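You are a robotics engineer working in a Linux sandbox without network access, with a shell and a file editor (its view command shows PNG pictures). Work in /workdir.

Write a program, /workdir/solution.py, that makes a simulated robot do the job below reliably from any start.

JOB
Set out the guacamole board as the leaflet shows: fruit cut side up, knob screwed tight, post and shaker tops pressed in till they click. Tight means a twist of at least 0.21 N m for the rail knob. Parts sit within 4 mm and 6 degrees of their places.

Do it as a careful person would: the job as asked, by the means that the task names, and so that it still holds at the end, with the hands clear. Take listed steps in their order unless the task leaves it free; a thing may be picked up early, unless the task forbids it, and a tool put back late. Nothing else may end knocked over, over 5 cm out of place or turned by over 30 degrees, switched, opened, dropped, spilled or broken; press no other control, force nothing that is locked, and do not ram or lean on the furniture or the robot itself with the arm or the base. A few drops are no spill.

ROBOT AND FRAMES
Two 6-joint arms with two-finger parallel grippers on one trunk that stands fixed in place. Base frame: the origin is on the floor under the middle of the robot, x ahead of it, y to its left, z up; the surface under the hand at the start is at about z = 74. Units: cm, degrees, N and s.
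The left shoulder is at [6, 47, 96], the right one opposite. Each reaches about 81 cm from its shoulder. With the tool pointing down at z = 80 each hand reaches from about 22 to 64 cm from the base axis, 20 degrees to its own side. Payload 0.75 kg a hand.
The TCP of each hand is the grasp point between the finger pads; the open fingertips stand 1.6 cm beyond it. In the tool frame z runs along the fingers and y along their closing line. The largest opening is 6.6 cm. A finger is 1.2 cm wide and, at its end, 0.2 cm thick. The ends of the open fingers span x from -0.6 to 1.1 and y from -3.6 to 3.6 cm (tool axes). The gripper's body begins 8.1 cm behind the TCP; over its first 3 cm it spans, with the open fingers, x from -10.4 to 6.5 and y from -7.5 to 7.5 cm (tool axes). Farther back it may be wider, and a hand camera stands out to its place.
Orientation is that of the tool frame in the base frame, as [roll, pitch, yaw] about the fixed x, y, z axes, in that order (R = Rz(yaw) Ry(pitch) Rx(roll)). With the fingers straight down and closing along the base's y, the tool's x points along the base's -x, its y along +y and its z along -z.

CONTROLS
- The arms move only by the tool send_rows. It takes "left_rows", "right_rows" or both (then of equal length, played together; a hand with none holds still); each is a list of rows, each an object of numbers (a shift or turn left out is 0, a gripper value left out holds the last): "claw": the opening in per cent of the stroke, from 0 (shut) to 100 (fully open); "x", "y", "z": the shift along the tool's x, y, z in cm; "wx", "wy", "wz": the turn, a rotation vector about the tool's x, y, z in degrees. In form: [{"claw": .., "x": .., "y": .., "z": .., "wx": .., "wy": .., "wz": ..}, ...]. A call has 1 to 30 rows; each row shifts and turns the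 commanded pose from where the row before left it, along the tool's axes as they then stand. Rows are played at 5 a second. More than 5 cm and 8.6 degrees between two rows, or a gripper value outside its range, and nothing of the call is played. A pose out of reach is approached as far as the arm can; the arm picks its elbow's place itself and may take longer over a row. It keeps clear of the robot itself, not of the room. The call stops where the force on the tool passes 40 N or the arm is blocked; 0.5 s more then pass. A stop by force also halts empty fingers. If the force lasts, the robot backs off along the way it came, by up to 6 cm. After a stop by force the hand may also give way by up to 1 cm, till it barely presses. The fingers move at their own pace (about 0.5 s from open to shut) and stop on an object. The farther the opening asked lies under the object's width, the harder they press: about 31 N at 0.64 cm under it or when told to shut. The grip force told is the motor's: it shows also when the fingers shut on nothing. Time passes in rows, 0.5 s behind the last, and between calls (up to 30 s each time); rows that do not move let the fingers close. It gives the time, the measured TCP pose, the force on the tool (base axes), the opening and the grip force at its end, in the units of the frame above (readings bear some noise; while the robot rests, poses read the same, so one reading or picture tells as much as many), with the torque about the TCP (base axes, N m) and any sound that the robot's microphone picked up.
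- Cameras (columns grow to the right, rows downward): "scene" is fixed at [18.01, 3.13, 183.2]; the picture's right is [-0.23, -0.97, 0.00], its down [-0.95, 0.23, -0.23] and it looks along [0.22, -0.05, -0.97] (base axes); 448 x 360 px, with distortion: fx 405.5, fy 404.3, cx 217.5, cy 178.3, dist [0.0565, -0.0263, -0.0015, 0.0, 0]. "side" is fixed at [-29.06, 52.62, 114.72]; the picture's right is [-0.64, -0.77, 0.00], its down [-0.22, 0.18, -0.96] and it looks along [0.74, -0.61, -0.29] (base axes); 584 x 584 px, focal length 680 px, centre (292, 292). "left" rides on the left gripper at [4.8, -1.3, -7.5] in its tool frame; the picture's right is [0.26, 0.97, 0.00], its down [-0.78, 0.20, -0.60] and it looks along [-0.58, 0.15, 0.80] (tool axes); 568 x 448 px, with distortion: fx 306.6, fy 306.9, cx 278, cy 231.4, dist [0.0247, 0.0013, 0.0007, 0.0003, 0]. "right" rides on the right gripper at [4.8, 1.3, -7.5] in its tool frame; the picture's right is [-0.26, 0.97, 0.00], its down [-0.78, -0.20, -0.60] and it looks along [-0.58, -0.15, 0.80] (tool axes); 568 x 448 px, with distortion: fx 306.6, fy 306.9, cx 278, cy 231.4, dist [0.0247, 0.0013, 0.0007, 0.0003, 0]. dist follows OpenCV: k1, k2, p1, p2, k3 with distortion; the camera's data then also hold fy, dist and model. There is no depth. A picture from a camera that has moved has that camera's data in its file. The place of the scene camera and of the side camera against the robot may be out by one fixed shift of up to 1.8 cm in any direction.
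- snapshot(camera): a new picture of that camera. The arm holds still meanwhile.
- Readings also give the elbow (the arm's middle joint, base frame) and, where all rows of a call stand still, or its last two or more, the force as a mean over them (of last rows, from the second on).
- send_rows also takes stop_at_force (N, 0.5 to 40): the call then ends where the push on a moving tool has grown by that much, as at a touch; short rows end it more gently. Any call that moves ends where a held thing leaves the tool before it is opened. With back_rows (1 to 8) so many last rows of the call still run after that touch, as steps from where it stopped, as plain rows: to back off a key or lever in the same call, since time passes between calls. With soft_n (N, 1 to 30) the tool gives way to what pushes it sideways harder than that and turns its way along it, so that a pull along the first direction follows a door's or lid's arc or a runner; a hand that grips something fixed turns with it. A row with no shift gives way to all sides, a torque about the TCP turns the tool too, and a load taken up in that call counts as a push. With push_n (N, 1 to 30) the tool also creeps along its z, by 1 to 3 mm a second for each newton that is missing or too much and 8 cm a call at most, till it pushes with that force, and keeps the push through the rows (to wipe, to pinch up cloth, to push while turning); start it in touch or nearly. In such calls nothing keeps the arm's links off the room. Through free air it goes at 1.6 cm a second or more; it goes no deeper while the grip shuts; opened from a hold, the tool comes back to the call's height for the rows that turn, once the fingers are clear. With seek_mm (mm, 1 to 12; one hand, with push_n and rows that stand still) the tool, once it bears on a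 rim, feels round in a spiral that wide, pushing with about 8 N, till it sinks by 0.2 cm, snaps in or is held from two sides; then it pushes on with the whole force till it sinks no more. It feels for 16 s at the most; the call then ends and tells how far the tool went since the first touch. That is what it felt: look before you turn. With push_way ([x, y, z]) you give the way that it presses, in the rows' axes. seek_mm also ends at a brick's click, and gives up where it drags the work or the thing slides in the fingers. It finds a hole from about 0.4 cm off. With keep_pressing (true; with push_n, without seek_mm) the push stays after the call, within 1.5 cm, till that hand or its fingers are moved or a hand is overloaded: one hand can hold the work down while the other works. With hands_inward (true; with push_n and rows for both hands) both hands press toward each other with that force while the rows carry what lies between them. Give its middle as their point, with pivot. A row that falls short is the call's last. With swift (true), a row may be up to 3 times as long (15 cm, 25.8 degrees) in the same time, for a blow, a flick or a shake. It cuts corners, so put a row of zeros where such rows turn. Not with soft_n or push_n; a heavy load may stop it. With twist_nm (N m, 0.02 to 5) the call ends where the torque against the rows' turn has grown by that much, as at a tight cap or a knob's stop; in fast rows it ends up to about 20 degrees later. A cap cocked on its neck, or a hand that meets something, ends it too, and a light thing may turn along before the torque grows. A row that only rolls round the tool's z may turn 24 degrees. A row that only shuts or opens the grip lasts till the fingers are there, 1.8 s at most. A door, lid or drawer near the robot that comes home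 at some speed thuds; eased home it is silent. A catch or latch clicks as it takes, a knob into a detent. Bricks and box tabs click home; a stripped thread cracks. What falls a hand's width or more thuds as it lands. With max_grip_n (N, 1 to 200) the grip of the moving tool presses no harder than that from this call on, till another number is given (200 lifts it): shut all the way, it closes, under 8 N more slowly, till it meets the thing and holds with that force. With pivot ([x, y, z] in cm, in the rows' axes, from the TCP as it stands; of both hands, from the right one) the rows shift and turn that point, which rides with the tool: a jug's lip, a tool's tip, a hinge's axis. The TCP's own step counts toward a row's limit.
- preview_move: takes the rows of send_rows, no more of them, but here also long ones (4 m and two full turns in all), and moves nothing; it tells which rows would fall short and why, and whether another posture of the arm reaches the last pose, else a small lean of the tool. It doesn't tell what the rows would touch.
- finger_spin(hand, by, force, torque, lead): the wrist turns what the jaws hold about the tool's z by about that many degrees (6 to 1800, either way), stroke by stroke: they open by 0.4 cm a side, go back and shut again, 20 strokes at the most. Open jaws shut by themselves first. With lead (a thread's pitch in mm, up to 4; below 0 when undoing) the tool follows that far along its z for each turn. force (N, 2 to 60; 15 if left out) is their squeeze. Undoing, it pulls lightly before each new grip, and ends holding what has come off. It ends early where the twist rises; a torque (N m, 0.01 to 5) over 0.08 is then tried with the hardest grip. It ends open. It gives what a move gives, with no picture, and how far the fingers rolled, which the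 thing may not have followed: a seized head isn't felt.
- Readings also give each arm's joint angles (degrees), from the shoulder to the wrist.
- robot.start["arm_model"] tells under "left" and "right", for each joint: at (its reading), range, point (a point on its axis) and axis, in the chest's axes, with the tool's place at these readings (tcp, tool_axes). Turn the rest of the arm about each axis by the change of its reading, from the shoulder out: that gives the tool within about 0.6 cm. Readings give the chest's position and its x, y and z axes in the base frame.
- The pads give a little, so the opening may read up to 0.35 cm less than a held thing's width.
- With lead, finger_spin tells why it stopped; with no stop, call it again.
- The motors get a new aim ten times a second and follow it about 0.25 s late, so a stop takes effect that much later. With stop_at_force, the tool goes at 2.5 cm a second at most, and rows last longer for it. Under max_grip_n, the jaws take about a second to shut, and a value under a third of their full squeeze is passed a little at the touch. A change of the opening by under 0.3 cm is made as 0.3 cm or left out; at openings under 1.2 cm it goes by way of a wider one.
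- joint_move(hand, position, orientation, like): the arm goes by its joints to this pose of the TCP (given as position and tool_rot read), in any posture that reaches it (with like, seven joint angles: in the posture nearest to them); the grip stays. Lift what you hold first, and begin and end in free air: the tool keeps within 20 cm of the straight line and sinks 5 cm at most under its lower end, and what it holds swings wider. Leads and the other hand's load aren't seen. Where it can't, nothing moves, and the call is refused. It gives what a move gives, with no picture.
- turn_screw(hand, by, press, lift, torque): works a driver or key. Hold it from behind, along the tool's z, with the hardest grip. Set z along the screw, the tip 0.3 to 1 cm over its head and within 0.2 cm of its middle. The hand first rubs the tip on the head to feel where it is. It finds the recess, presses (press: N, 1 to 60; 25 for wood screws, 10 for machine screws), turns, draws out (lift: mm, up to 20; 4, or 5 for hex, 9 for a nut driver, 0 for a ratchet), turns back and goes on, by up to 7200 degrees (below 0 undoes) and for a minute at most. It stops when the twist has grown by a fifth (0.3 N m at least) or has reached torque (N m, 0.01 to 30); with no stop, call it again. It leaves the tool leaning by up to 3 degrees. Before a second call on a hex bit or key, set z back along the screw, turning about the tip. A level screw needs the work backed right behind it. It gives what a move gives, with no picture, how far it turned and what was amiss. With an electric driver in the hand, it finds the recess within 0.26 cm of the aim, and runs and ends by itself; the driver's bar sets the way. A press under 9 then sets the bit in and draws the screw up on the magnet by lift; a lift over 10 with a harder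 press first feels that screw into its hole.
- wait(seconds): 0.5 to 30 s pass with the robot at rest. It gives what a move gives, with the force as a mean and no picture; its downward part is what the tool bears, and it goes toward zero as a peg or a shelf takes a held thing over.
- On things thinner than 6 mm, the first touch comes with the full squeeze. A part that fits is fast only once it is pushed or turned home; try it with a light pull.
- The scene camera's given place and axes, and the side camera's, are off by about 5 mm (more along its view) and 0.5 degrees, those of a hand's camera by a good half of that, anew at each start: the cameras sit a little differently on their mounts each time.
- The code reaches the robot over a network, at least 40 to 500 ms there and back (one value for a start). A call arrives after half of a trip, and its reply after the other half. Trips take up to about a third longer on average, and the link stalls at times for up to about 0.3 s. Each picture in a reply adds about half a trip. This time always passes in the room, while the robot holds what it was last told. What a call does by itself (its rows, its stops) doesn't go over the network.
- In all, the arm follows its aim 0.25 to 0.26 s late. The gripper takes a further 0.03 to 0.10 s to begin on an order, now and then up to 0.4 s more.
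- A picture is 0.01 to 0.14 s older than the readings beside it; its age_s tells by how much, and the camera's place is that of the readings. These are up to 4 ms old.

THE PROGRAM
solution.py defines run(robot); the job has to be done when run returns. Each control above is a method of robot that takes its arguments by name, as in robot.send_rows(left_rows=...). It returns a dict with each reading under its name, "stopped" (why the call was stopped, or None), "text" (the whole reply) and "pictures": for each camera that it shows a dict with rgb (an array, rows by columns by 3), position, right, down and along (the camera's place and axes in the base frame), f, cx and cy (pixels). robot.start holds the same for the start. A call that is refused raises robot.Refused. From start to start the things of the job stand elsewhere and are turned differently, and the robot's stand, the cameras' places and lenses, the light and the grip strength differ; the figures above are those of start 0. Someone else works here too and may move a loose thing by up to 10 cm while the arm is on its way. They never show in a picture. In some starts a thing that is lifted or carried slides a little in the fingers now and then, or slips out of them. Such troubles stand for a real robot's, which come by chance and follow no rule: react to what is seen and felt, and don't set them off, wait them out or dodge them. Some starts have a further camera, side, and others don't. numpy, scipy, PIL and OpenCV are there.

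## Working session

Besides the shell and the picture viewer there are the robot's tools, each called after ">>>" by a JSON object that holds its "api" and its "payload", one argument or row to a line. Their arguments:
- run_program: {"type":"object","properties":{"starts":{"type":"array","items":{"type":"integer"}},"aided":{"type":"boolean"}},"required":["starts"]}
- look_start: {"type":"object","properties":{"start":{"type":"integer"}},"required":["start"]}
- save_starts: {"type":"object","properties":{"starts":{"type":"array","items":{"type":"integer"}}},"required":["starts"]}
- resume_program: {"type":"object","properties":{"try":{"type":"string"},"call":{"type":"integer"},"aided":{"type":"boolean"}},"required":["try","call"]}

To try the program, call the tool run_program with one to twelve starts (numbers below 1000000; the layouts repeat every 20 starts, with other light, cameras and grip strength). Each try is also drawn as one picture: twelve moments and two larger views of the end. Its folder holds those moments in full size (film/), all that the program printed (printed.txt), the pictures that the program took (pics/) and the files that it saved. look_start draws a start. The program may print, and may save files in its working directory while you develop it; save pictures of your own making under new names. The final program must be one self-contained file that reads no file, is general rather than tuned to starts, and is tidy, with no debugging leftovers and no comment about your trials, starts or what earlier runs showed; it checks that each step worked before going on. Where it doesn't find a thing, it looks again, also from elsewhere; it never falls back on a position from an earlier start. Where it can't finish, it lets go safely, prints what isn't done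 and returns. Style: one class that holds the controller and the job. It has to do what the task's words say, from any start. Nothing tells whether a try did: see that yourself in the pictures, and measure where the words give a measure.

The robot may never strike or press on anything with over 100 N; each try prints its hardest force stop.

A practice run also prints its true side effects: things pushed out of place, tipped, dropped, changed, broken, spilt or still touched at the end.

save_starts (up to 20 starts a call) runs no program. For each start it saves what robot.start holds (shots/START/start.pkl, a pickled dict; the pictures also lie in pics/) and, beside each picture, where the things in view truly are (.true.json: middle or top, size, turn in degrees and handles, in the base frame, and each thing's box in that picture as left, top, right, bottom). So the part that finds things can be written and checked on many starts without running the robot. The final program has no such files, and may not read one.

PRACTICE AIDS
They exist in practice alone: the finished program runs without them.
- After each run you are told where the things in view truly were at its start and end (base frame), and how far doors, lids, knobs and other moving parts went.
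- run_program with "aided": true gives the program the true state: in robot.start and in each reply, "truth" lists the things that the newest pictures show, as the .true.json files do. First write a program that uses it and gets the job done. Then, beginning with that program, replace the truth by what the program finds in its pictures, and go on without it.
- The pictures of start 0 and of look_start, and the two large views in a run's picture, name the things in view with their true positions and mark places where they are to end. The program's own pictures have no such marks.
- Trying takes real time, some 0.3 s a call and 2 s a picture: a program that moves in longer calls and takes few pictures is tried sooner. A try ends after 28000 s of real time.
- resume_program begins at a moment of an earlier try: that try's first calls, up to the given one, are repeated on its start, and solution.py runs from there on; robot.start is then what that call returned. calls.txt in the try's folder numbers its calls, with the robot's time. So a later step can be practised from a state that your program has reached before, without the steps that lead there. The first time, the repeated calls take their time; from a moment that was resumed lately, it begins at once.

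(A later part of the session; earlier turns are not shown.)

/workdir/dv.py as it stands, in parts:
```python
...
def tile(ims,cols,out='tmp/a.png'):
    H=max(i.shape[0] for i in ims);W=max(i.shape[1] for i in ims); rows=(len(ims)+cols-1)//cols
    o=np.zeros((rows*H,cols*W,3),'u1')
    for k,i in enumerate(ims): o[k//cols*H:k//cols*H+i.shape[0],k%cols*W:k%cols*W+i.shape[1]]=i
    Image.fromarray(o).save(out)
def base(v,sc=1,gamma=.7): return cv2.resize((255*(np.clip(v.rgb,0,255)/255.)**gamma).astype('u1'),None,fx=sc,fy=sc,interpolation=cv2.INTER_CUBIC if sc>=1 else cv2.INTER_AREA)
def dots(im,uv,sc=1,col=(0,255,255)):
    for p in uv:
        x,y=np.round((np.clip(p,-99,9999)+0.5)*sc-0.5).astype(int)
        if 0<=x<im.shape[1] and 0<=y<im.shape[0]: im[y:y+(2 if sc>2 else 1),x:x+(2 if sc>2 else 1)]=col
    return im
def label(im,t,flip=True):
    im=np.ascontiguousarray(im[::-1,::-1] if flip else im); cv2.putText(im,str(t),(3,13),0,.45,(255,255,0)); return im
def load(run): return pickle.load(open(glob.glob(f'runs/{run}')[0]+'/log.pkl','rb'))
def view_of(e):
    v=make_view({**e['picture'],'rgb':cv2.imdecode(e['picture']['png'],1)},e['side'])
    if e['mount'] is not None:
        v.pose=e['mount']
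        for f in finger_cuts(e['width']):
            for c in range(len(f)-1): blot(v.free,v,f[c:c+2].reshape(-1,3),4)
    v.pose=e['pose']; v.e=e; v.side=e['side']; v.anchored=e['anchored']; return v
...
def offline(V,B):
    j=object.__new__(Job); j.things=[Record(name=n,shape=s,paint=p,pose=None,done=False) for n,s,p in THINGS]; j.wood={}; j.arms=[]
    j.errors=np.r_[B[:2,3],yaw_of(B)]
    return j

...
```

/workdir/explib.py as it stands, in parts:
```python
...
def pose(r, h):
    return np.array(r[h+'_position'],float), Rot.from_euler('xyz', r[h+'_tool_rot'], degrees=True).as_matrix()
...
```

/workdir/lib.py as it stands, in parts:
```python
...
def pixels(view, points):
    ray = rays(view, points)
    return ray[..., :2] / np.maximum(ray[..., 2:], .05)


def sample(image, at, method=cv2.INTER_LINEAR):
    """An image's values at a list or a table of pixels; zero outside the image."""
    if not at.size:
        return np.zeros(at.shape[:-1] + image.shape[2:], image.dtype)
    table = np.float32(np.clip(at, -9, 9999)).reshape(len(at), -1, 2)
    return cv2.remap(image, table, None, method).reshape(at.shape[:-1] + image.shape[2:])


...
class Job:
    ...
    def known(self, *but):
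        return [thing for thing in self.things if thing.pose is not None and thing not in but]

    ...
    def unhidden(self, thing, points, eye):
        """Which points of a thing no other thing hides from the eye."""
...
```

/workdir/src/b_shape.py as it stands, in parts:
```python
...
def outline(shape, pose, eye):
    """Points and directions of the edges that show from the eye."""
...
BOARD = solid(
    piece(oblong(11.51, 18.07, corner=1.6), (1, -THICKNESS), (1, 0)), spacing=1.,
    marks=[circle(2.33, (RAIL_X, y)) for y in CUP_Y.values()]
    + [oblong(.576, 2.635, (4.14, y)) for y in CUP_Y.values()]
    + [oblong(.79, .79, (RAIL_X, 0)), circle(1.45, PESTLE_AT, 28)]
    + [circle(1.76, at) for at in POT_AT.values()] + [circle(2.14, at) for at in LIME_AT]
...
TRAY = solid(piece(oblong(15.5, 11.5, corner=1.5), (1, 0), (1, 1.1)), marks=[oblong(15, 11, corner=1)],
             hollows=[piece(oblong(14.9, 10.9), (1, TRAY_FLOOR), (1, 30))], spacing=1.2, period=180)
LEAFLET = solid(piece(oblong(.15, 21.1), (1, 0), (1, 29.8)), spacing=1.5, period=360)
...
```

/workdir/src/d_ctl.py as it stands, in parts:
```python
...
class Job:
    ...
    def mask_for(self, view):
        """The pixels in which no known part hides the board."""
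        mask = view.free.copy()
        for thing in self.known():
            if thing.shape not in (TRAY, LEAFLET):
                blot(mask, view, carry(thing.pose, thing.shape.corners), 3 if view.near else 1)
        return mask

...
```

>>> {"api": "run_program", "payload": {
  "starts": [0],
  "aided": true
}}

```text
start 0: the program ran to its end; ended at 330 s after 189 calls; force stops 0; side effects: none; picture: runs/013_start0/film.png
truly, at the start (base frame, cm): guacamole board middle [49.4, -8.3, 75.2], turned -92.0 degrees; cup rail middle [30.2, -8.5, 74.6], turned -90.0 degrees; onion cup middle [54.7, -35.2, 77.1], turned -90.0 degrees; tomato cup middle [45.8, 17.9, 77.1], turned -90.0 degrees; cilantro cup middle [38.2, 18.0, 77.1], turned -90.0 degrees; chili cup middle [57.0, -44.7, 77.1], turned -139.0 degrees; stone mortar middle [56.2, 31.0, 77.3], turned -145.0 degrees; stone pestle middle [47.2, -47.2, 78.0], turned -90.0 degrees; halved avocado middle [39.1, 27.9, 75.9], turned 90.0 degrees; halved lime middle [37.8, -33.3, 75.8], turned 3.0 degrees; halved avocado middle [31.7, 28.0, 75.9], turned 90.0 degrees; halved lime middle [33.8, -44.6, 75.8], turned -90.0 degrees; salt pot middle [48.6, -33.4, 76.6], turned 65.0 degrees; pepper pot middle [49.3, -40.2, 76.6], turned 6.0 degrees; rail post middle [62.0, 14.9, 76.9], turned 73.0 degrees; rail knob middle [29.6, 19.8, 76.3], turned -124.0 degrees
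truly, at the end (base frame, cm): guacamole board middle [49.4, -8.3, 75.2], turned -92.0 degrees; cup rail middle [57.3, -8.6, 79.4], turned 87.0 degrees; onion cup middle [58.0, 2.2, 79.0], turned -149.0 degrees; tomato cup middle [57.6, -3.9, 79.0], turned -19.0 degrees; cilantro cup middle [57.0, -13.0, 81.6], turned 60.0 degrees; chili cup middle [57.0, -44.7, 77.1], turned -139.0 degrees; stone mortar middle [56.2, 31.0, 77.3], turned -145.0 degrees; stone pestle middle [47.2, -47.2, 78.0], turned -90.0 degrees; halved avocado middle [39.1, 27.9, 75.9], turned 90.0 degrees; halved lime middle [37.8, -33.3, 75.8], turned 3.0 degrees; halved avocado middle [31.7, 28.0, 75.9], turned 90.0 degrees; halved lime middle [33.8, -44.6, 75.8], turned -90.0 degrees; salt pot middle [48.6, -33.4, 76.6], turned 65.0 degrees; pepper pot middle [49.3, -40.2, 76.6], turned 6.0 degrees; rail post middle [57.2, -8.6, 78.4], turned -93.0 degrees; rail knob middle [57.2, -8.6, 82.5], turned -124.0 degrees
CRASH (thing.pose) > 45 and thing.shape.height > 1.5 * thing.shape.radius:
       ~~~~~~~^^^^^^^^^^^^
  File "solution.py", line 50, in tilt_of
    return np.degrees(np.arccos(np.clip(pose[2, 2], -1, 1)))
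                                        ~~~~^^^^^^
TypeError: 'NoneType' object is not subscriptable
```

```bash
cd /workdir && grep -v -e 'innov' -e ' travel' runs/013_start0/out.txt | sed -n '38,400p' | cut -c1-330 | sed 's/  */ /g'
```

```text
[36 81s] CHECKPOINT post
[36 81s] plan post 11.52 38
[36 81s] LEG post left False lean 20.00
[38 85s] view left False q 0.71 seen 0.02 sup 13.43 False
[38 85s] refind post 0.66 0.65 [0.08 0.1 0.21 0.14 0.95 1.04]
[38 85s] pick miss [ 0.27 -0.48 -3.47 -0.42 -0.78 0.35]
[40 87s] view left False q 0.71 seen 0.02 sup 9.96 False
[40 87s] refind post 0.64 0.65 [-0.06 0.03 0.03 0.81 0.9 0.57]
[40 87s] pick miss [ 0.16 -0.05 0.38 -0.21 -0.4 0.62]
[42 89s] closed 2.29 30.80 [-0.43 0.27 -0.73 0.18 0.73 0.62]
[44 93s] grip 0.60 0.79 [-0.06 -0.02 0.07 -0.15 1.95 -0.17]
[44 93s] view left True q 0.90 seen 0.32 sup 229.73 False
[44 93s] line up [-0.01 0.32 -0.66 -1.71 -1.06 -0.25]
[45 94s] settle [ 0.06 -0.06 -0.2 ]
[46 95s] down [ 0.13 -0.21 -0.06 -0.2 -0.06 -0.19]
[49 98s] view left True q 0.94 seen 0.50 sup 372.71 False
[49 98s] refind post 0.72 0.77 [ 0.03 0.07 0.07 1.33 0.74 -0.17]
[49 98s] SET post [ 0.27 -0.21 0.05 -0. -0. -0.37]
[49 98s] TRUTH rail post [-8.44 4.01 2.85] foot -0.05 yaw 121.00 tilt 0 board [49.4, -8.3, 75.2] -92.00
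[49 98s] plan post 6.01 2
[49 98s] LEG post right True lean -25.00
[52 106s] view right True q 0.86 seen 0.30 sup 194.31 False
[52 106s] refind post 0.42 0.21 [ 0.15 -0.12 0.08 -0.63 -0.6 -0.4 ]
[52 106s] pick miss [ 0.24 0.3 -3.99 0.47 -0.08 -0.21]
[54 108s] view right True q 0.83 seen 0.15 sup 92.49 False
[54 108s] refind post 0.79 0.68 [-0.02 0.04 -0.08 -0.5 0.2 -0.04]
[54 108s] pick miss [ 0.12 0.13 0.04 0.39 -0.4 0.18]
[56 110s] closed 2.29 31.00 [ 0.04 0.05 0.13 0.25 -0.23 -0.02]
[59 120s] grip 0.71 0.66 [-0.04 0. 0.01 0.36 -0.75 -0.28]
[59 120s] view right True q 0.89 seen 0.20 sup 133.02 False
[59 120s] line up [ 0.22 -0.21 -0.95 -0.36 -0.47 -0.72]
[60 121s] settle [0.1 0.06 0.22]
[61 122s] settle [0.08 0.04 0.19]
[62 123s] settle [ 0.04 -0.02 0.12]
[63 123s] grip 0.73 0.66 [-0.01 -0.02 0.01 0.29 -0.09 0.12]
[63 123s] view right True q 0.88 seen 0.19 sup 124.17 False
[63 123s] line up [ 0.01 0.03 0.17 -0.05 -0.3 0.13]
[64 124s] CHECKPOINT over post
[65 126s] entered [ 0.12 0.2 1.34 0.43 0.17 -0.21]
[66 133s] TEXT ["right joints allow a turn about the tool's z of: [290.0, -60.0]", 'the right tool went since the first touch: [-0.2, -0.13, -1.15]', 'heard: snap', 'stopped in row 2 (right hand): it sank and bears again, or is held from two sides; the commanded pose is now the measured one']
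[66 133s] EXTRA send_rows {'the right tool went since the first touch': [-0.2, -0.13, -1.15], 'heard': 'snap', 'stopped in row 2 (right hand)': 'it sank and bears again, or is held from two sides; the commanded pose is now the measured one', 'stopped': 'stopped in row 2 (right hand): it sank and bears again, or is held from t
[66 133s] felt [ 0.2 0.12 0.2 1.41 -3.64 0.21]
[67 134s] down [ 0.19 0.12 0.21 1.41 -3.64 0.21]
[70 137s] view right True q 0.89 seen 0.24 sup 160.36 False
[70 137s] refind post 0.11 0.06 [ 0.04 -0.07 0.15 -1.07 3.33 -0.43]
[70 137s] search post [(0.29, 0.26), (0.12, 0.63), (0.1, 0.69)] [57.46 -8.97 75.71]
[70 137s] SET post [ 0.13 0.16 0.19 1.5 -3.44 0.06]
[70 137s] TRUTH rail post [ 7.81 -0.03 1.85] foot -0.95 yaw -1.00 tilt 0 board [49.4, -8.3, 75.2] -92.00
[71 139s] CHECKPOINT rail
[71 139s] plan rail 6.07 2
[71 139s] LEG rail right True lean 25.00
[73 142s] view right False q 0.00 seen 0.00 sup 0.00 False
[73 142s] refind rail 0.91 0.96 [-0.04 -0.06 -0.15 -0.16 0.56 0.02]
[73 142s] pick miss [-0.07 -0.04 -4.63 0.11 0.45 -0.38]
[75 144s] view right False q 0.00 seen 0.00 sup 0.00 False
[75 144s] refind rail 0.86 0.93 [-0. -0.03 0.03 -0.18 0.49 -0.01]
[75 144s] pick miss [-0.12 -0.12 0.12 -0.18 0.31 0.21]
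[77 146s] closed 4.96 30.70 [-0.03 -0.07 -0.09 -0.44 -0.02 -0.01]
[80 154s] grip 0.72 0.36 [ 0.06 -0.02 -0.08 -0.14 -1.13 -0.05]
[80 154s] view right True q 0.95 seen 0.09 sup 62.59 False
[80 154s] line up [ 0.03 0.15 -0.81 -0.17 1.22 0.28]
[81 155s] settle [ 0.19 -0.17 0.12]
[82 156s] settle [-0.01 -0.03 0.17]
[83 156s] grip 0.76 0.36 [-0.02 -0.01 0.01 0.01 -0.29 -0.03]
[83 156s] view right True q 0.93 seen 0.09 sup 61.54 False
[83 156s] line up [-0.1 -0. 0.17 -0.21 -0.03 -0.16]
[84 158s] CHECKPOINT over rail
[85 159s] entered [ 0.06 -0.04 1.13 -0.03 0.22 0.09]
[86 162s] TEXT ["right joints allow a turn about the tool's z of: [120.0, -220.0]", 'the right tool went since the first touch: [0.04, 0.09, -0.87]', 'heard: pop', 'stopped in row 2 (right hand): it sank and bears again, or is held from two sides; the commanded pose is now the measured one']
[86 162s] EXTRA send_rows {'the right tool went since the first touch': [0.04, 0.09, -0.87], 'heard': 'pop', 'stopped in row 2 (right hand)': 'it sank and bears again, or is held from two sides; the commanded pose is now the measured one', 'stopped': 'stopped in row 2 (right hand): it sank and bears again, or is held from two
[86 162s] felt [ 0.09 0.06 0.24 -0.12 0.11 0.3 ]
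[87 163s] down [ 0.09 0.07 0.26 -0.04 0.11 0.24]
[90 166s] view right False q 0.92 seen 0.04 sup 27.66 False
[90 166s] refind rail 0.91 0.96 [-0.11 -0.03 -0.07 -0.22 -0.37 -0.11]
[90 166s] SET rail [ 0.01 0.09 0.23 -0. -0. 0.27]
[90 166s] TRUTH cup rail [7.8 0.07 2.95] foot 2.35 yaw 180.00 tilt 0 board [49.4, -8.3, 75.2] -92.00
[91 167s] CHECKPOINT knob
[91 167s] plan knob 7.12 2
[91 167s] LEG knob right True lean -35.00
[94 177s] view right False q 0.00 seen 0.00 sup 0.00 False
[94 177s] refind knob 0.90 0.75 [ 0.02 -0.06 -0.04 0.37 0.23 0. ]
[94 177s] pick miss [ 0.2 0.22 -3.95 0.86 -0.33 0.26]
[96 179s] view right False q 0.00 seen 0.00 sup 0.00 False
[96 179s] refind knob 0.85 0.72 [ 0.01 0. 0.01 0.17 0.12 -0.01]
[96 179s] pick miss [ 0.05 -0.15 -0.05 -0.01 0.37 -0.28]
[98 181s] closed 2.81 31.00 [-0.11 -0.15 -0.14 -0.24 0.2 -0.06]
[102 197s] grip 0.84 0.75 [ 0.07 -0.02 -0.06 0.75 1.08 0.4 ]
[102 197s] view right True q 0.82 seen 0.28 sup 170.74 False
[102 197s] line up [-0.03 0.49 -0.87 -1.04 -0.2 0.02]
[103 198s] settle [ 0.09 -0.03 -0.27]
[104 199s] settle [-0.13 -0.15 -0.28]
[105 200s] settle [-0.11 -0.14 -0.27]
[106 201s] settle [-0.13 -0.16 -0.27]
[107 202s] settle [-0.16 -0.16 -0.26]
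[109 203s] grip 0.86 0.75 [ 0.05 -0.06 0.05 0.78 1.03 0.61]
[109 203s] view right True q 0.83 seen 0.25 sup 156.42 False
[109 203s] line up [-0.19 -0.19 -0.21 -1.75 -0.12 0.66]
[109 203s] settle [-0.19 -0.19 -0.21]
[110 204s] settle [-0.02 -0.18 -0.18]
[111 205s] settle [-0.06 -0.16 -0.18]
[112 206s] settle [-0.11 -0.12 -0.16]
[113 207s] settle [0.17 0.12 0.4 ]
[115 207s] grip 0.84 0.75 [ 0.12 -0.03 0.06 0.5 2.67 0.34]
[115 207s] view right True q 0.83 seen 0.25 sup 155.37 False
[115 207s] line up [ 0.18 0.11 0.35 -3.66 -0.03 0.49]
[116 209s] settle [ 0.28 -0.13 0.37]
[117 210s] settle [ 0.24 -0.2 -0.04]
[118 211s] settle [ 0.1 -0.38 -0.32]
[119 212s] settle [ 0.13 -0.31 0.08]
[120 212s] settle [ 0.12 -0.28 0.1 ]
[122 213s] grip 0.83 0.75 [-0.01 -0.02 0.02 0.24 0.09 0.18]
[122 213s] view right True q 0.83 seen 0.25 sup 158.72 False
[122 213s] line up [ 0.06 -0.26 0.22 -0.23 -0.63 0.19]
[122 213s] settle [ 0.06 -0.26 0.22]
[123 214s] settle [ 0.14 -0.19 0.27]
[124 215s] settle [ 0.19 -0.06 0.23]
[125 216s] settle [0.21 0.03 0.22]
[126 217s] settle [-0.32 0.42 -0.05]
[128 219s] CHECKPOINT over knob
[129 220s] entered [0. 0.25 0.41 0.14 0.5 0.05]
[130 237s] TEXT ["right joints allow a turn about the tool's z of: [20.0, -320.0]", 'the right tool went since the first touch: [-0.08, -0.09, -0.12]']
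[130 237s] EXTRA send_rows {'the right tool went since the first touch': [-0.08, -0.09, -0.12]}
[130 237s] felt [-0.06 0.2 0.31 0.83 0.16 1.12]
[131 238s] down [-0.1 0.17 0.31 0.8 0.27 1.38]
[134 241s] view right True q 0.88 seen 0.40 sup 265.54 False
[134 241s] refind knob 0.06 0.03 [ 0.11 -0.01 0.08 0.01 0.01 0. ]
[134 241s] search knob [(0.52, 0.78), (0.09, 0.13), (0.08, 0.21)] [ 56.61 -19.84 76.41]
[134 241s] SET knob [ -0.12 -11.37 -4.14 -10.69 -6.23 0.59]
[134 241s] TRUTH rail knob [ 7.81 -0.02 6.15] foot 4.25 yaw -30.00 tilt 0 board [49.4, -8.3, 75.2] -92.00
[135 242s] CHECKPOINT onion cup
[135 242s] plan onion cup 7.32 2
[135 242s] LEG onion cup right True lean 40.00
[138 251s] view right True q 0.66 seen 0.49 sup 257.52 False
[138 251s] refind onion cup 0.65 0.31 [-0.01 -0.2 0.32 0.86 -0.03 -0.62]
[138 251s] pick miss [ 0.01 -0.12 -3.93 0.43 -0.22 -0.66]
[140 253s] view right True q 0.73 seen 0.37 sup 213.86 False
[140 253s] refind onion cup 0.42 0.22 [ 0. -0.14 -0.04 -0.78 -0.28 -2.68]
[140 253s] pick miss [ 0.17 -0.21 -0.03 0.38 0.21 -2.76]
[142 256s] closed 4.29 11.70 [ 0.08 -0.02 0.31 -0.04 -0.08 -2.59]
[144 261s] grip 0.67 0.82 [-0.04 0.04 0.17 -0.13 1.08 -0.1 ]
[144 261s] view right False q 0.48 seen 0.01 sup 4.82 False
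[144 261s] line up [ 0.41 -0.15 0.08 1.64 -1.61 -0.85]
[145 262s] settle [ 0.02 -0.03 0.26]
[146 264s] down [ 0.34 0.14 0.32 0.74 -0.62 -0.18]
[149 268s] view right False q 0.24 seen 0.00 sup 0.94 False
[149 268s] refind onion cup 0.64 0.34 [-0.09 -0.18 -0.15 -0.68 0.49 0.21]
[149 268s] SET onion cup [ 0.23 0.03 0.24 -0. 0. 0.07]
[149 268s] TRUTH onion cup [ 8.22 10.99 2.55] foot -0.05 yaw -57.00 tilt 0 board [49.4, -8.3, 75.2] -92.00
[150 270s] CHECKPOINT tomato cup
[150 270s] plan tomato cup 8.04 2
[150 270s] LEG tomato cup left True lean 45.00
[153 278s] view left True q 0.87 seen 0.40 sup 272.20 False
[153 278s] refind tomato cup 0.71 0.58 [ 0.22 0.12 0.13 0.17 -0.45 0.25]
[153 278s] pick miss [-0.2 -0.15 -3.71 -0.55 0.52 0.32]
[155 280s] view left True q 0.83 seen 0.17 sup 111.81 False
[155 280s] refind tomato cup 0.69 0.75 [ 0.12 0.15 -0.03 0.87 -0.66 -0.01]
[155 280s] pick miss [-0.12 0.16 -0.12 -0.19 0.29 -0.02]
[157 283s] closed 4.29 12.20 [ 0.19 0.03 0.09 -0.25 -0.19 -0.01]
[159 288s] grip 0.72 0.72 [-0.05 -0.01 0.13 0.59 2.2 -0.04]
[159 288s] view left True q 0.93 seen 0.13 sup 95.14 False
[159 288s] line up [ 0.05 -0.28 -0.15 -2.49 -1.77 0.74]
[160 289s] settle [ 0.21 -0.14 0.22]
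[161 290s] settle [ 0.17 -0.09 0.04]
[162 291s] settle [ 0.1 -0.06 -0.09]
[163 293s] down [ 0.36 -0.19 0.35 -0.74 -0.72 -0.16]
[166 295s] view left True q 0.94 seen 0.10 sup 69.50 False
[166 295s] refind tomato cup 0.64 0.64 [-0.1 0.21 0.35 0.3 0.25 0.33]
[166 295s] SET tomato cup [ 0.18 0.14 0.24 0. -0. 0.09]
[166 295s] TRUTH tomato cup [8.03 4.79 2.55] foot -0.05 yaw 72.00 tilt 0 board [49.4, -8.3, 75.2] -92.00
[167 297s] CHECKPOINT cilantro cup
[167 297s] plan cilantro cup 7.81 2
[167 297s] LEG cilantro cup right True lean 45.00
[170 304s] view right False q 0.00 seen 0.00 sup 0.00 False
[170 304s] refind cilantro cup 0.65 0.60 [ 0.08 -0.14 -0.14 -0.13 -0.12 -0.01]
[170 304s] pick miss [ 0.07 -0.06 -4.47 0.45 0.04 -0.31]
[172 306s] view right False q 0.00 seen 0.00 sup 0.00 False
[172 306s] refind cilantro cup 0.67 0.48 [-0.04 -0.05 0.07 -0.42 -0.02 0.89]
[172 306s] pick miss [ 0.03 -0.18 -0.03 -0.24 0.04 0.8 ]
[174 309s] closed 4.33 11.90 [-0.01 0.07 -0.12 0.03 -0.05 1.1 ]
[176 314s] grip 0.37 0.86 [ -1.14 -0.17 1.19 1.94 -16.8 -1.46]
[176 314s] view right True q 0.82 seen 0.22 sup 137.72 False
[176 314s] line up [ -0.43 -1.55 -1.29 -16.83 3.32 0.21]
[177 316s] settle [-0.33 0.07 -0.42]
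[178 317s] settle [0.12 0.24 0.17]
[179 318s] settle [0.01 0.22 0.15]
[180 319s] settle [-0.28 -0.01 0.08]
[181 320s] settle [-0.03 -0.03 0.02]
[182 322s] down [ 0.23 -0.68 -0.72 -0.33 0.07 -0.29]
[185 325s] view right True q 0.87 seen 0.15 sup 100.34 False
[185 325s] refind cilantro cup 0.29 0.82 [-0.35 -0.22 0.08 0.11 -0.46 0.03]
[185 325s] search cilantro cup [(0.49, 0.5), (0.48, 0.5), (0.44, 0.5)] [60.85 -7.97 78.59]
[185 325s] SET cilantro cup [ 3.62 5.38 2.54 -115.23 -17.52 97.66]
[185 325s] TRUTH cilantro cup [ 7.76 -4.42 5.25] foot 1.65 yaw 152.00 tilt 154 board [49.4, -8.3, 75.2] -92.00
[186 326s] CHECKPOINT chili cup
[186 326s] plan chili cup 5.29 2
[186 326s] LEG chili cup right True lean -5.00
[188 329s] view right True q 0.79 seen 0.32 sup 201.19 False
[188 329s] refind chili cup 0.19 0.11 [-0.02 0.05 -0.34 -1.79 -2.26 0.29]
[188 329s] search chili cup [(0.26, 0.17), (0.26, 0.46), (0.12, 0.34)] [ 57.21 -44.98 74.59]
[189 330s] Traceback (most recent call last):
 File "solution.py", line 1262, in run
 _main(_Proxy(robot))
 ~~~~~^^^^^^^^^^^^^^^
 File "solution.py", line 1294, in _main
 restore(robot).work()
 ~~~~~~~~~~~~~~~~~~~^^
 File "solution.py", line 1200, in work
 self.bring([thing for thing in self.named(name) if not thing.done][0], level(at), depth, within, force)
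 ~~~~~~~~~~^^^^^^^^^^^^^^^^^^^^^^^^^^^^^^^^^^^^^^^^^^^^^^^^^^^^^^^^^^^^^^^^^^^^^^^^^^^^^^^^^^^^^^^^^^^^^
 File "solution.py", line 1161, in bring
 leg = self.plan(thing, self.board() @ place)
 File "solution.py", line 1045, in plan
 for more in ([], self.stopovers(thing, relief)):
 ~~~~~~~~~~~~~~^^^^^^^^^^^^^^^
 File "solution.py", line 1036, in stopovers
 if tilt_of(thing.pose) > 45 and thing.shape.height > 1.5 * thing.shape.radius:
 ~~~~~~~^^^^^^^^^^^^
 File "solution.py", line 50, in tilt_of
 return np.degrees(np.arccos(np.clip(pose[2, 2], -1, 1)))
 ~~~~^^^^^^
TypeError: 'NoneType' object is not subscriptable

[189 330s] real 528.49 cpu 41.20
```

View /workdir/runs/013_start0/film.png

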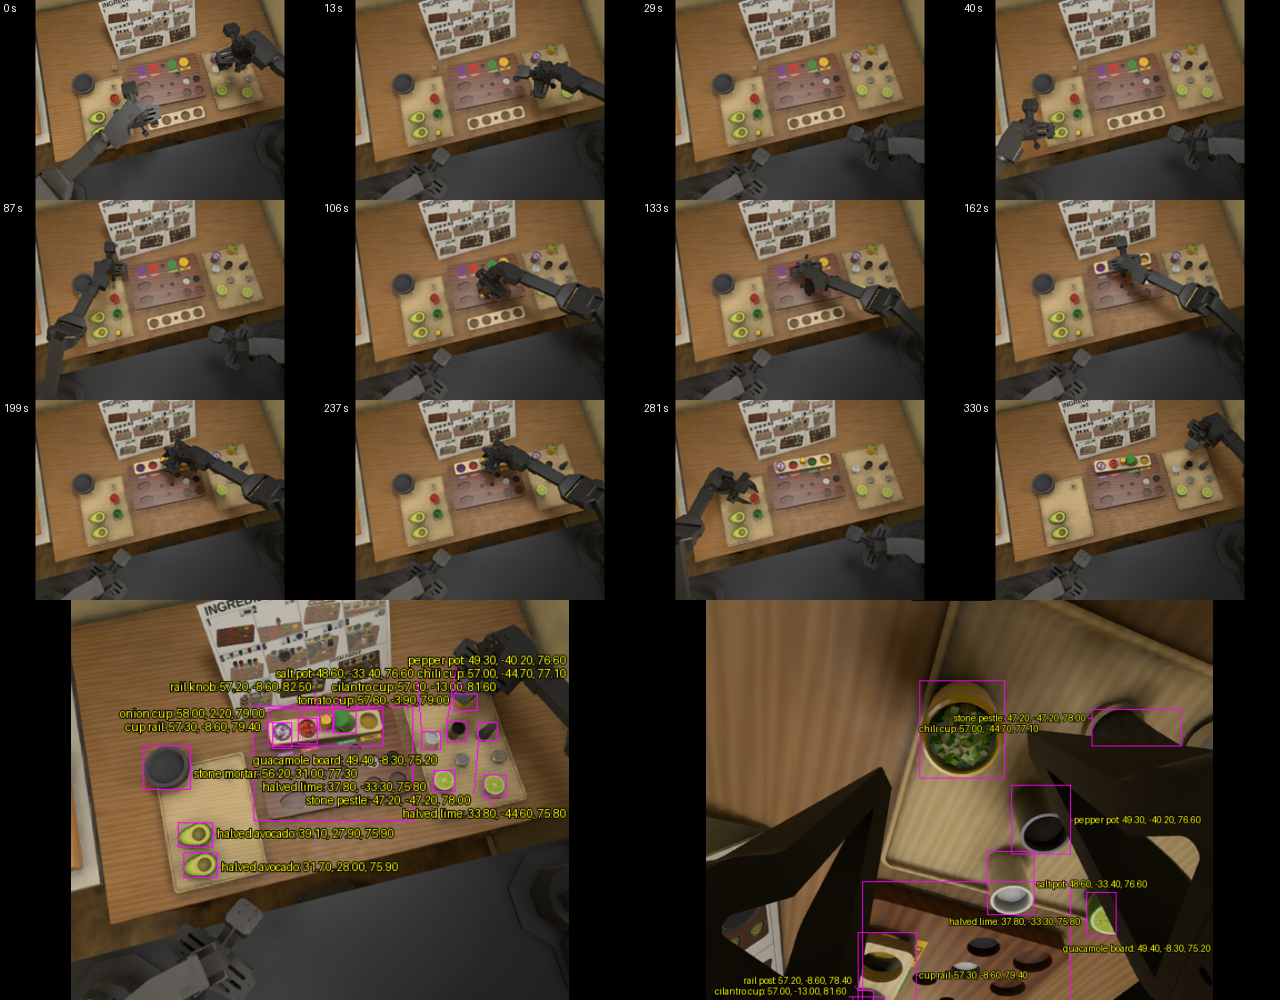

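```bash
cd /workdir && cat > sv.py <<'E'
# ./py sv.py run cols scale call call ...   (views with believed models overlaid)
from dv import *
L=load(sys.argv[1]); cols=int(sys.argv[2]); sc=float(sys.argv[3]); ims=[]
for c in sys.argv[4:]:
    raw=c.endswith('r'); c=int(c.rstrip('r'))
    e=min(L['views'],key=lambda e:abs(e['call']-c)); v=view_of(e); im=base(v,sc,.55)
    if not raw:
        j=offline(None,e['board'])
        for t,d in zip(j.things,e['things']): t.pose=d['pose']
        for t in j.known():
            if t.shape in (TRAY,LEAFLET): continue
            p,_=outline(t.shape,t.pose,v.pose[:3,3]); p=p[j.unhidden(t,p,v.pose[:3,3])]; uv=pixels(v,p); dots(im,uv[sample(v.free,uv,0)>0],sc)
        uv=pixels(v,outline(BOARD,e['board'],v.pose[:3,3])[0]); dots(im,uv[sample(j.mask_for(v),uv,0)>0],sc,(255,0,255))
    ims.append(label(im,f"{e['call']} {e['side']} {e['held']}",v.pose[2,1]>0))
tile(ims,cols)
E
./py sv.py 013_start0 3 .8 63 70 83 122 134 144 159 172 176
```

```text
(no output)
```

View /workdir/tmp/a.png

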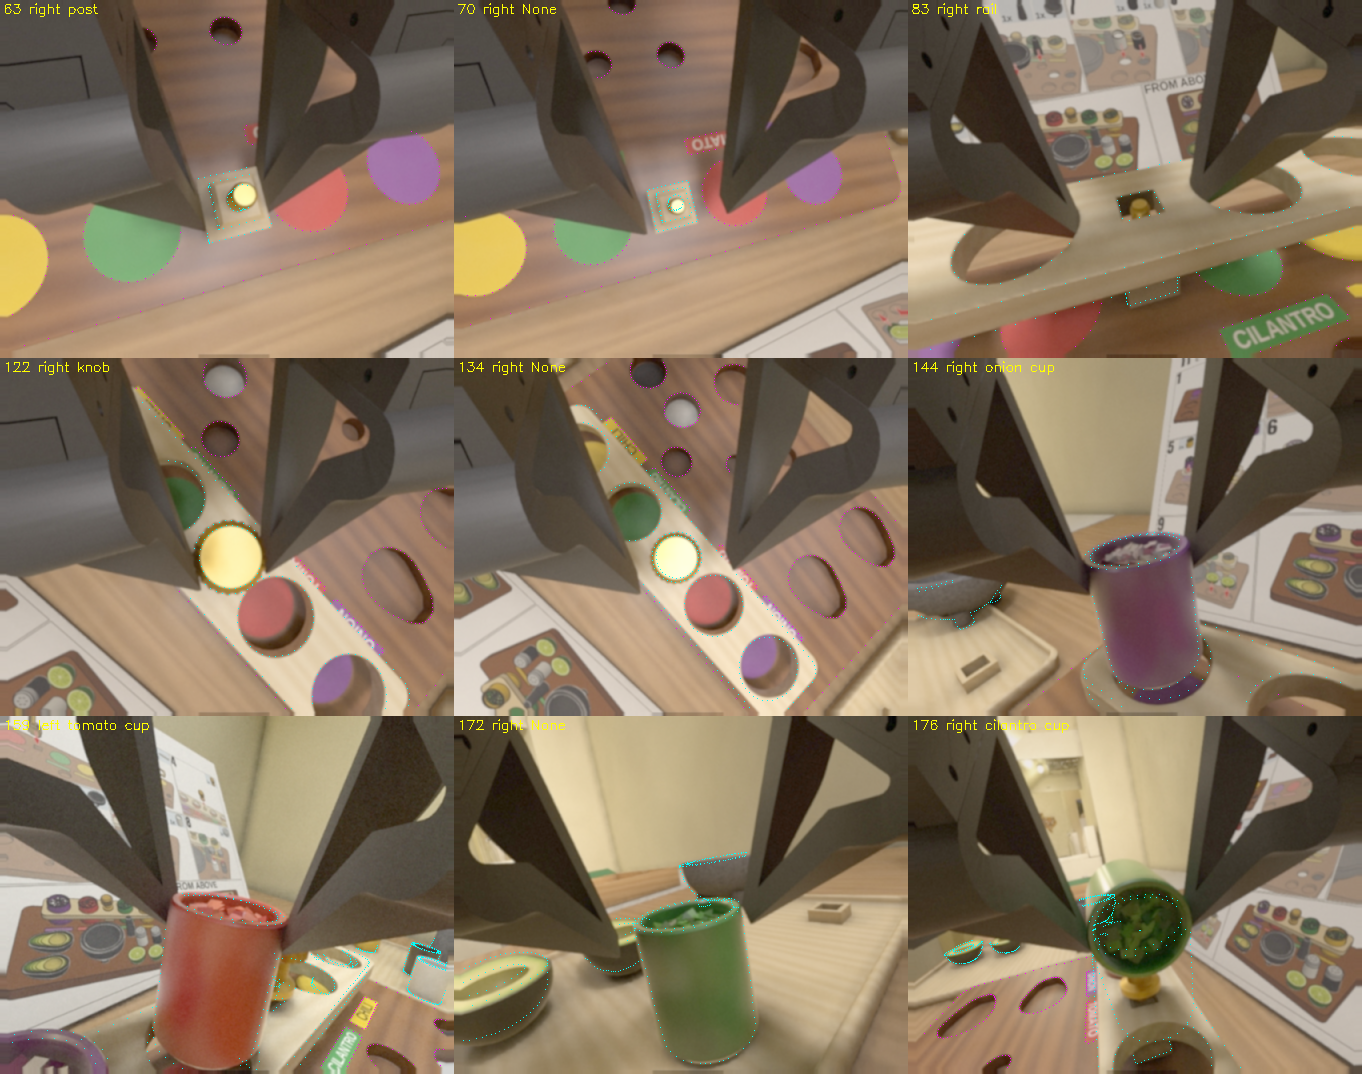

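```bash
cd /workdir && for d in runs/011_* ; do echo $d $(stat -c '%w' $d/out.txt | cut -c12-19) $(stat -c '%y' $d/out.txt| cut -c12-19) $(tail -1 $d/out.txt); done; grep travel runs/013_start0/out.txt | tail -22 | sed 's/  */ /g'; sed -n '60,68p' runs/013_start0/calls.txt | cut -c1-200; ps aux --sort=-%cpu | head -5 | cut -c1-150
```

```text
runs/011_start10 09:40:28 09:43:42 [103 128s] real 194.10 cpu 4.51
runs/011_start11 09:41:04 09:44:38 [107 154s] real 214.07 cpu 4.94
runs/011_start4 09:41:05 09:43:41 [97 102s] real 155.81 cpu 4.45
runs/011_start5 09:40:28 09:43:22 [88 111s] real 174.19 cpu 4.43
runs/011_start6 09:41:04 09:44:12 [96 136s] real 187.91 cpu 4.65
runs/011_start7 09:40:27 09:42:49 [85 86s] real 141.99 cpu 4.59
runs/011_start8 09:41:05 09:43:30 [86 94s] real 145.21 cpu 4.53
runs/011_start9 09:40:28 09:42:49 [73 90s] real 141.57 cpu 4.48
[28 40s] travel left [44.75 30.11 94.35] clear 76.92 rows 0 5 0 leeway 42.36
[30 42s] travel left [46.35 19.04 93.35] clear 77.11 rows 0 9 0 leeway 49.43
[32 44s] travel left [46.01 7.99 92.35] clear 79.39 rows 0 5 0 leeway 30.52
[34 46s] travel left [12. 22. 98.] clear 79.51 rows 0 10 0 leeway 34.29
[36 81s] travel left [61.66 15.14 81.93] clear 82.31 rows 0 13 1 leeway 15.74
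[42 89s] travel left [40.97 -3.93 82.13] clear 81.93 rows 3 11 0 leeway 15.37
[49 98s] travel left [12. 22. 98.] clear 84.83 rows 0 11 0 leeway 34.33
[50 101s] travel right [41.3 -4.32 84.19] clear 84.57 rows 0 10 1 leeway 36.18
[56 110s] travel right [56.58 -8.41 81.01] clear 80.81 rows 1 30 0 leeway 17.86
[71 139s] travel right [30.3 -8.33 80.76] clear 79.40 rows 0 7 0 leeway 24.87
[77 146s] travel right [56.92 -8.46 83.23] clear 84.41 rows 5 27 1 leeway 13.55
[91 167s] travel right [29.08 19.27 82.7 ] clear 83.79 rows 0 29 1 leeway 5.08
[98 181s] travel right [56.87 -8.94 86.01] clear 85.86 rows 4 41 0 leeway 3.51
[135 242s] travel right [ 54.89 -35.44 84.62] clear 84.32 rows 0 37 0 leeway 23.64
[142 256s] travel right [57.37 2.28 86.53] clear 86.96 rows 4 16 1 leeway 7.95
[150 270s] travel right [ 12. -22. 98.] clear 84.73 rows 0 13 0 leeway 16.35
[151 273s] travel left [45.9 18.36 84.71] clear 83.13 rows 0 22 0 leeway 29.90
[157 283s] travel left [57.28 -3.55 86.72] clear 88.39 rows 5 14 2 leeway 5.59
[167 297s] travel left [12. 22. 98.] clear 84.74 rows 0 13 0 leeway 17.63
[168 300s] travel right [37.8 17.79 84.73] clear 82.85 rows 0 12 0 leeway 12.25
[174 309s] travel right [ 57.04 -13.66 86.94] clear 88.61 rows 5 15 2 leeway 12.16
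[186 326s] travel right [ 56.99 -44.44 84.51] clear 83.52 rows 0 8 0 leeway 20.93
60 121.2 s send_rows
61 122.0 s send_rows
62 122.8 s send_rows
63 123.0 s snapshot
64 124.2 s wait
65 125.5 s send_rows
66 133.4 s send_rows
67 134.3 s joint_move
68 135.2 s send_rows
USER       PID %CPU %MEM    VSZ   RSS TTY      STAT START   TIME COMMAND
root         1  0.3  0.3  65072 13144 ?        S<Ll 09:01   0:17 /process_api --firecracker-init --addr 0.0.0.0:2024 --max-ws-buffer-size 32768 --bloc
root       677  0.2  0.0      0     0 ?        I    09:01   0:14 [kdamond.0]
root       444  0.0  0.0   5544  1100 ?        Sl   09:01   0:01 line_io_tools/binary_backend --uid 1000 --gid 1000 --startup-timeout 60 --env {"AWS_C
```

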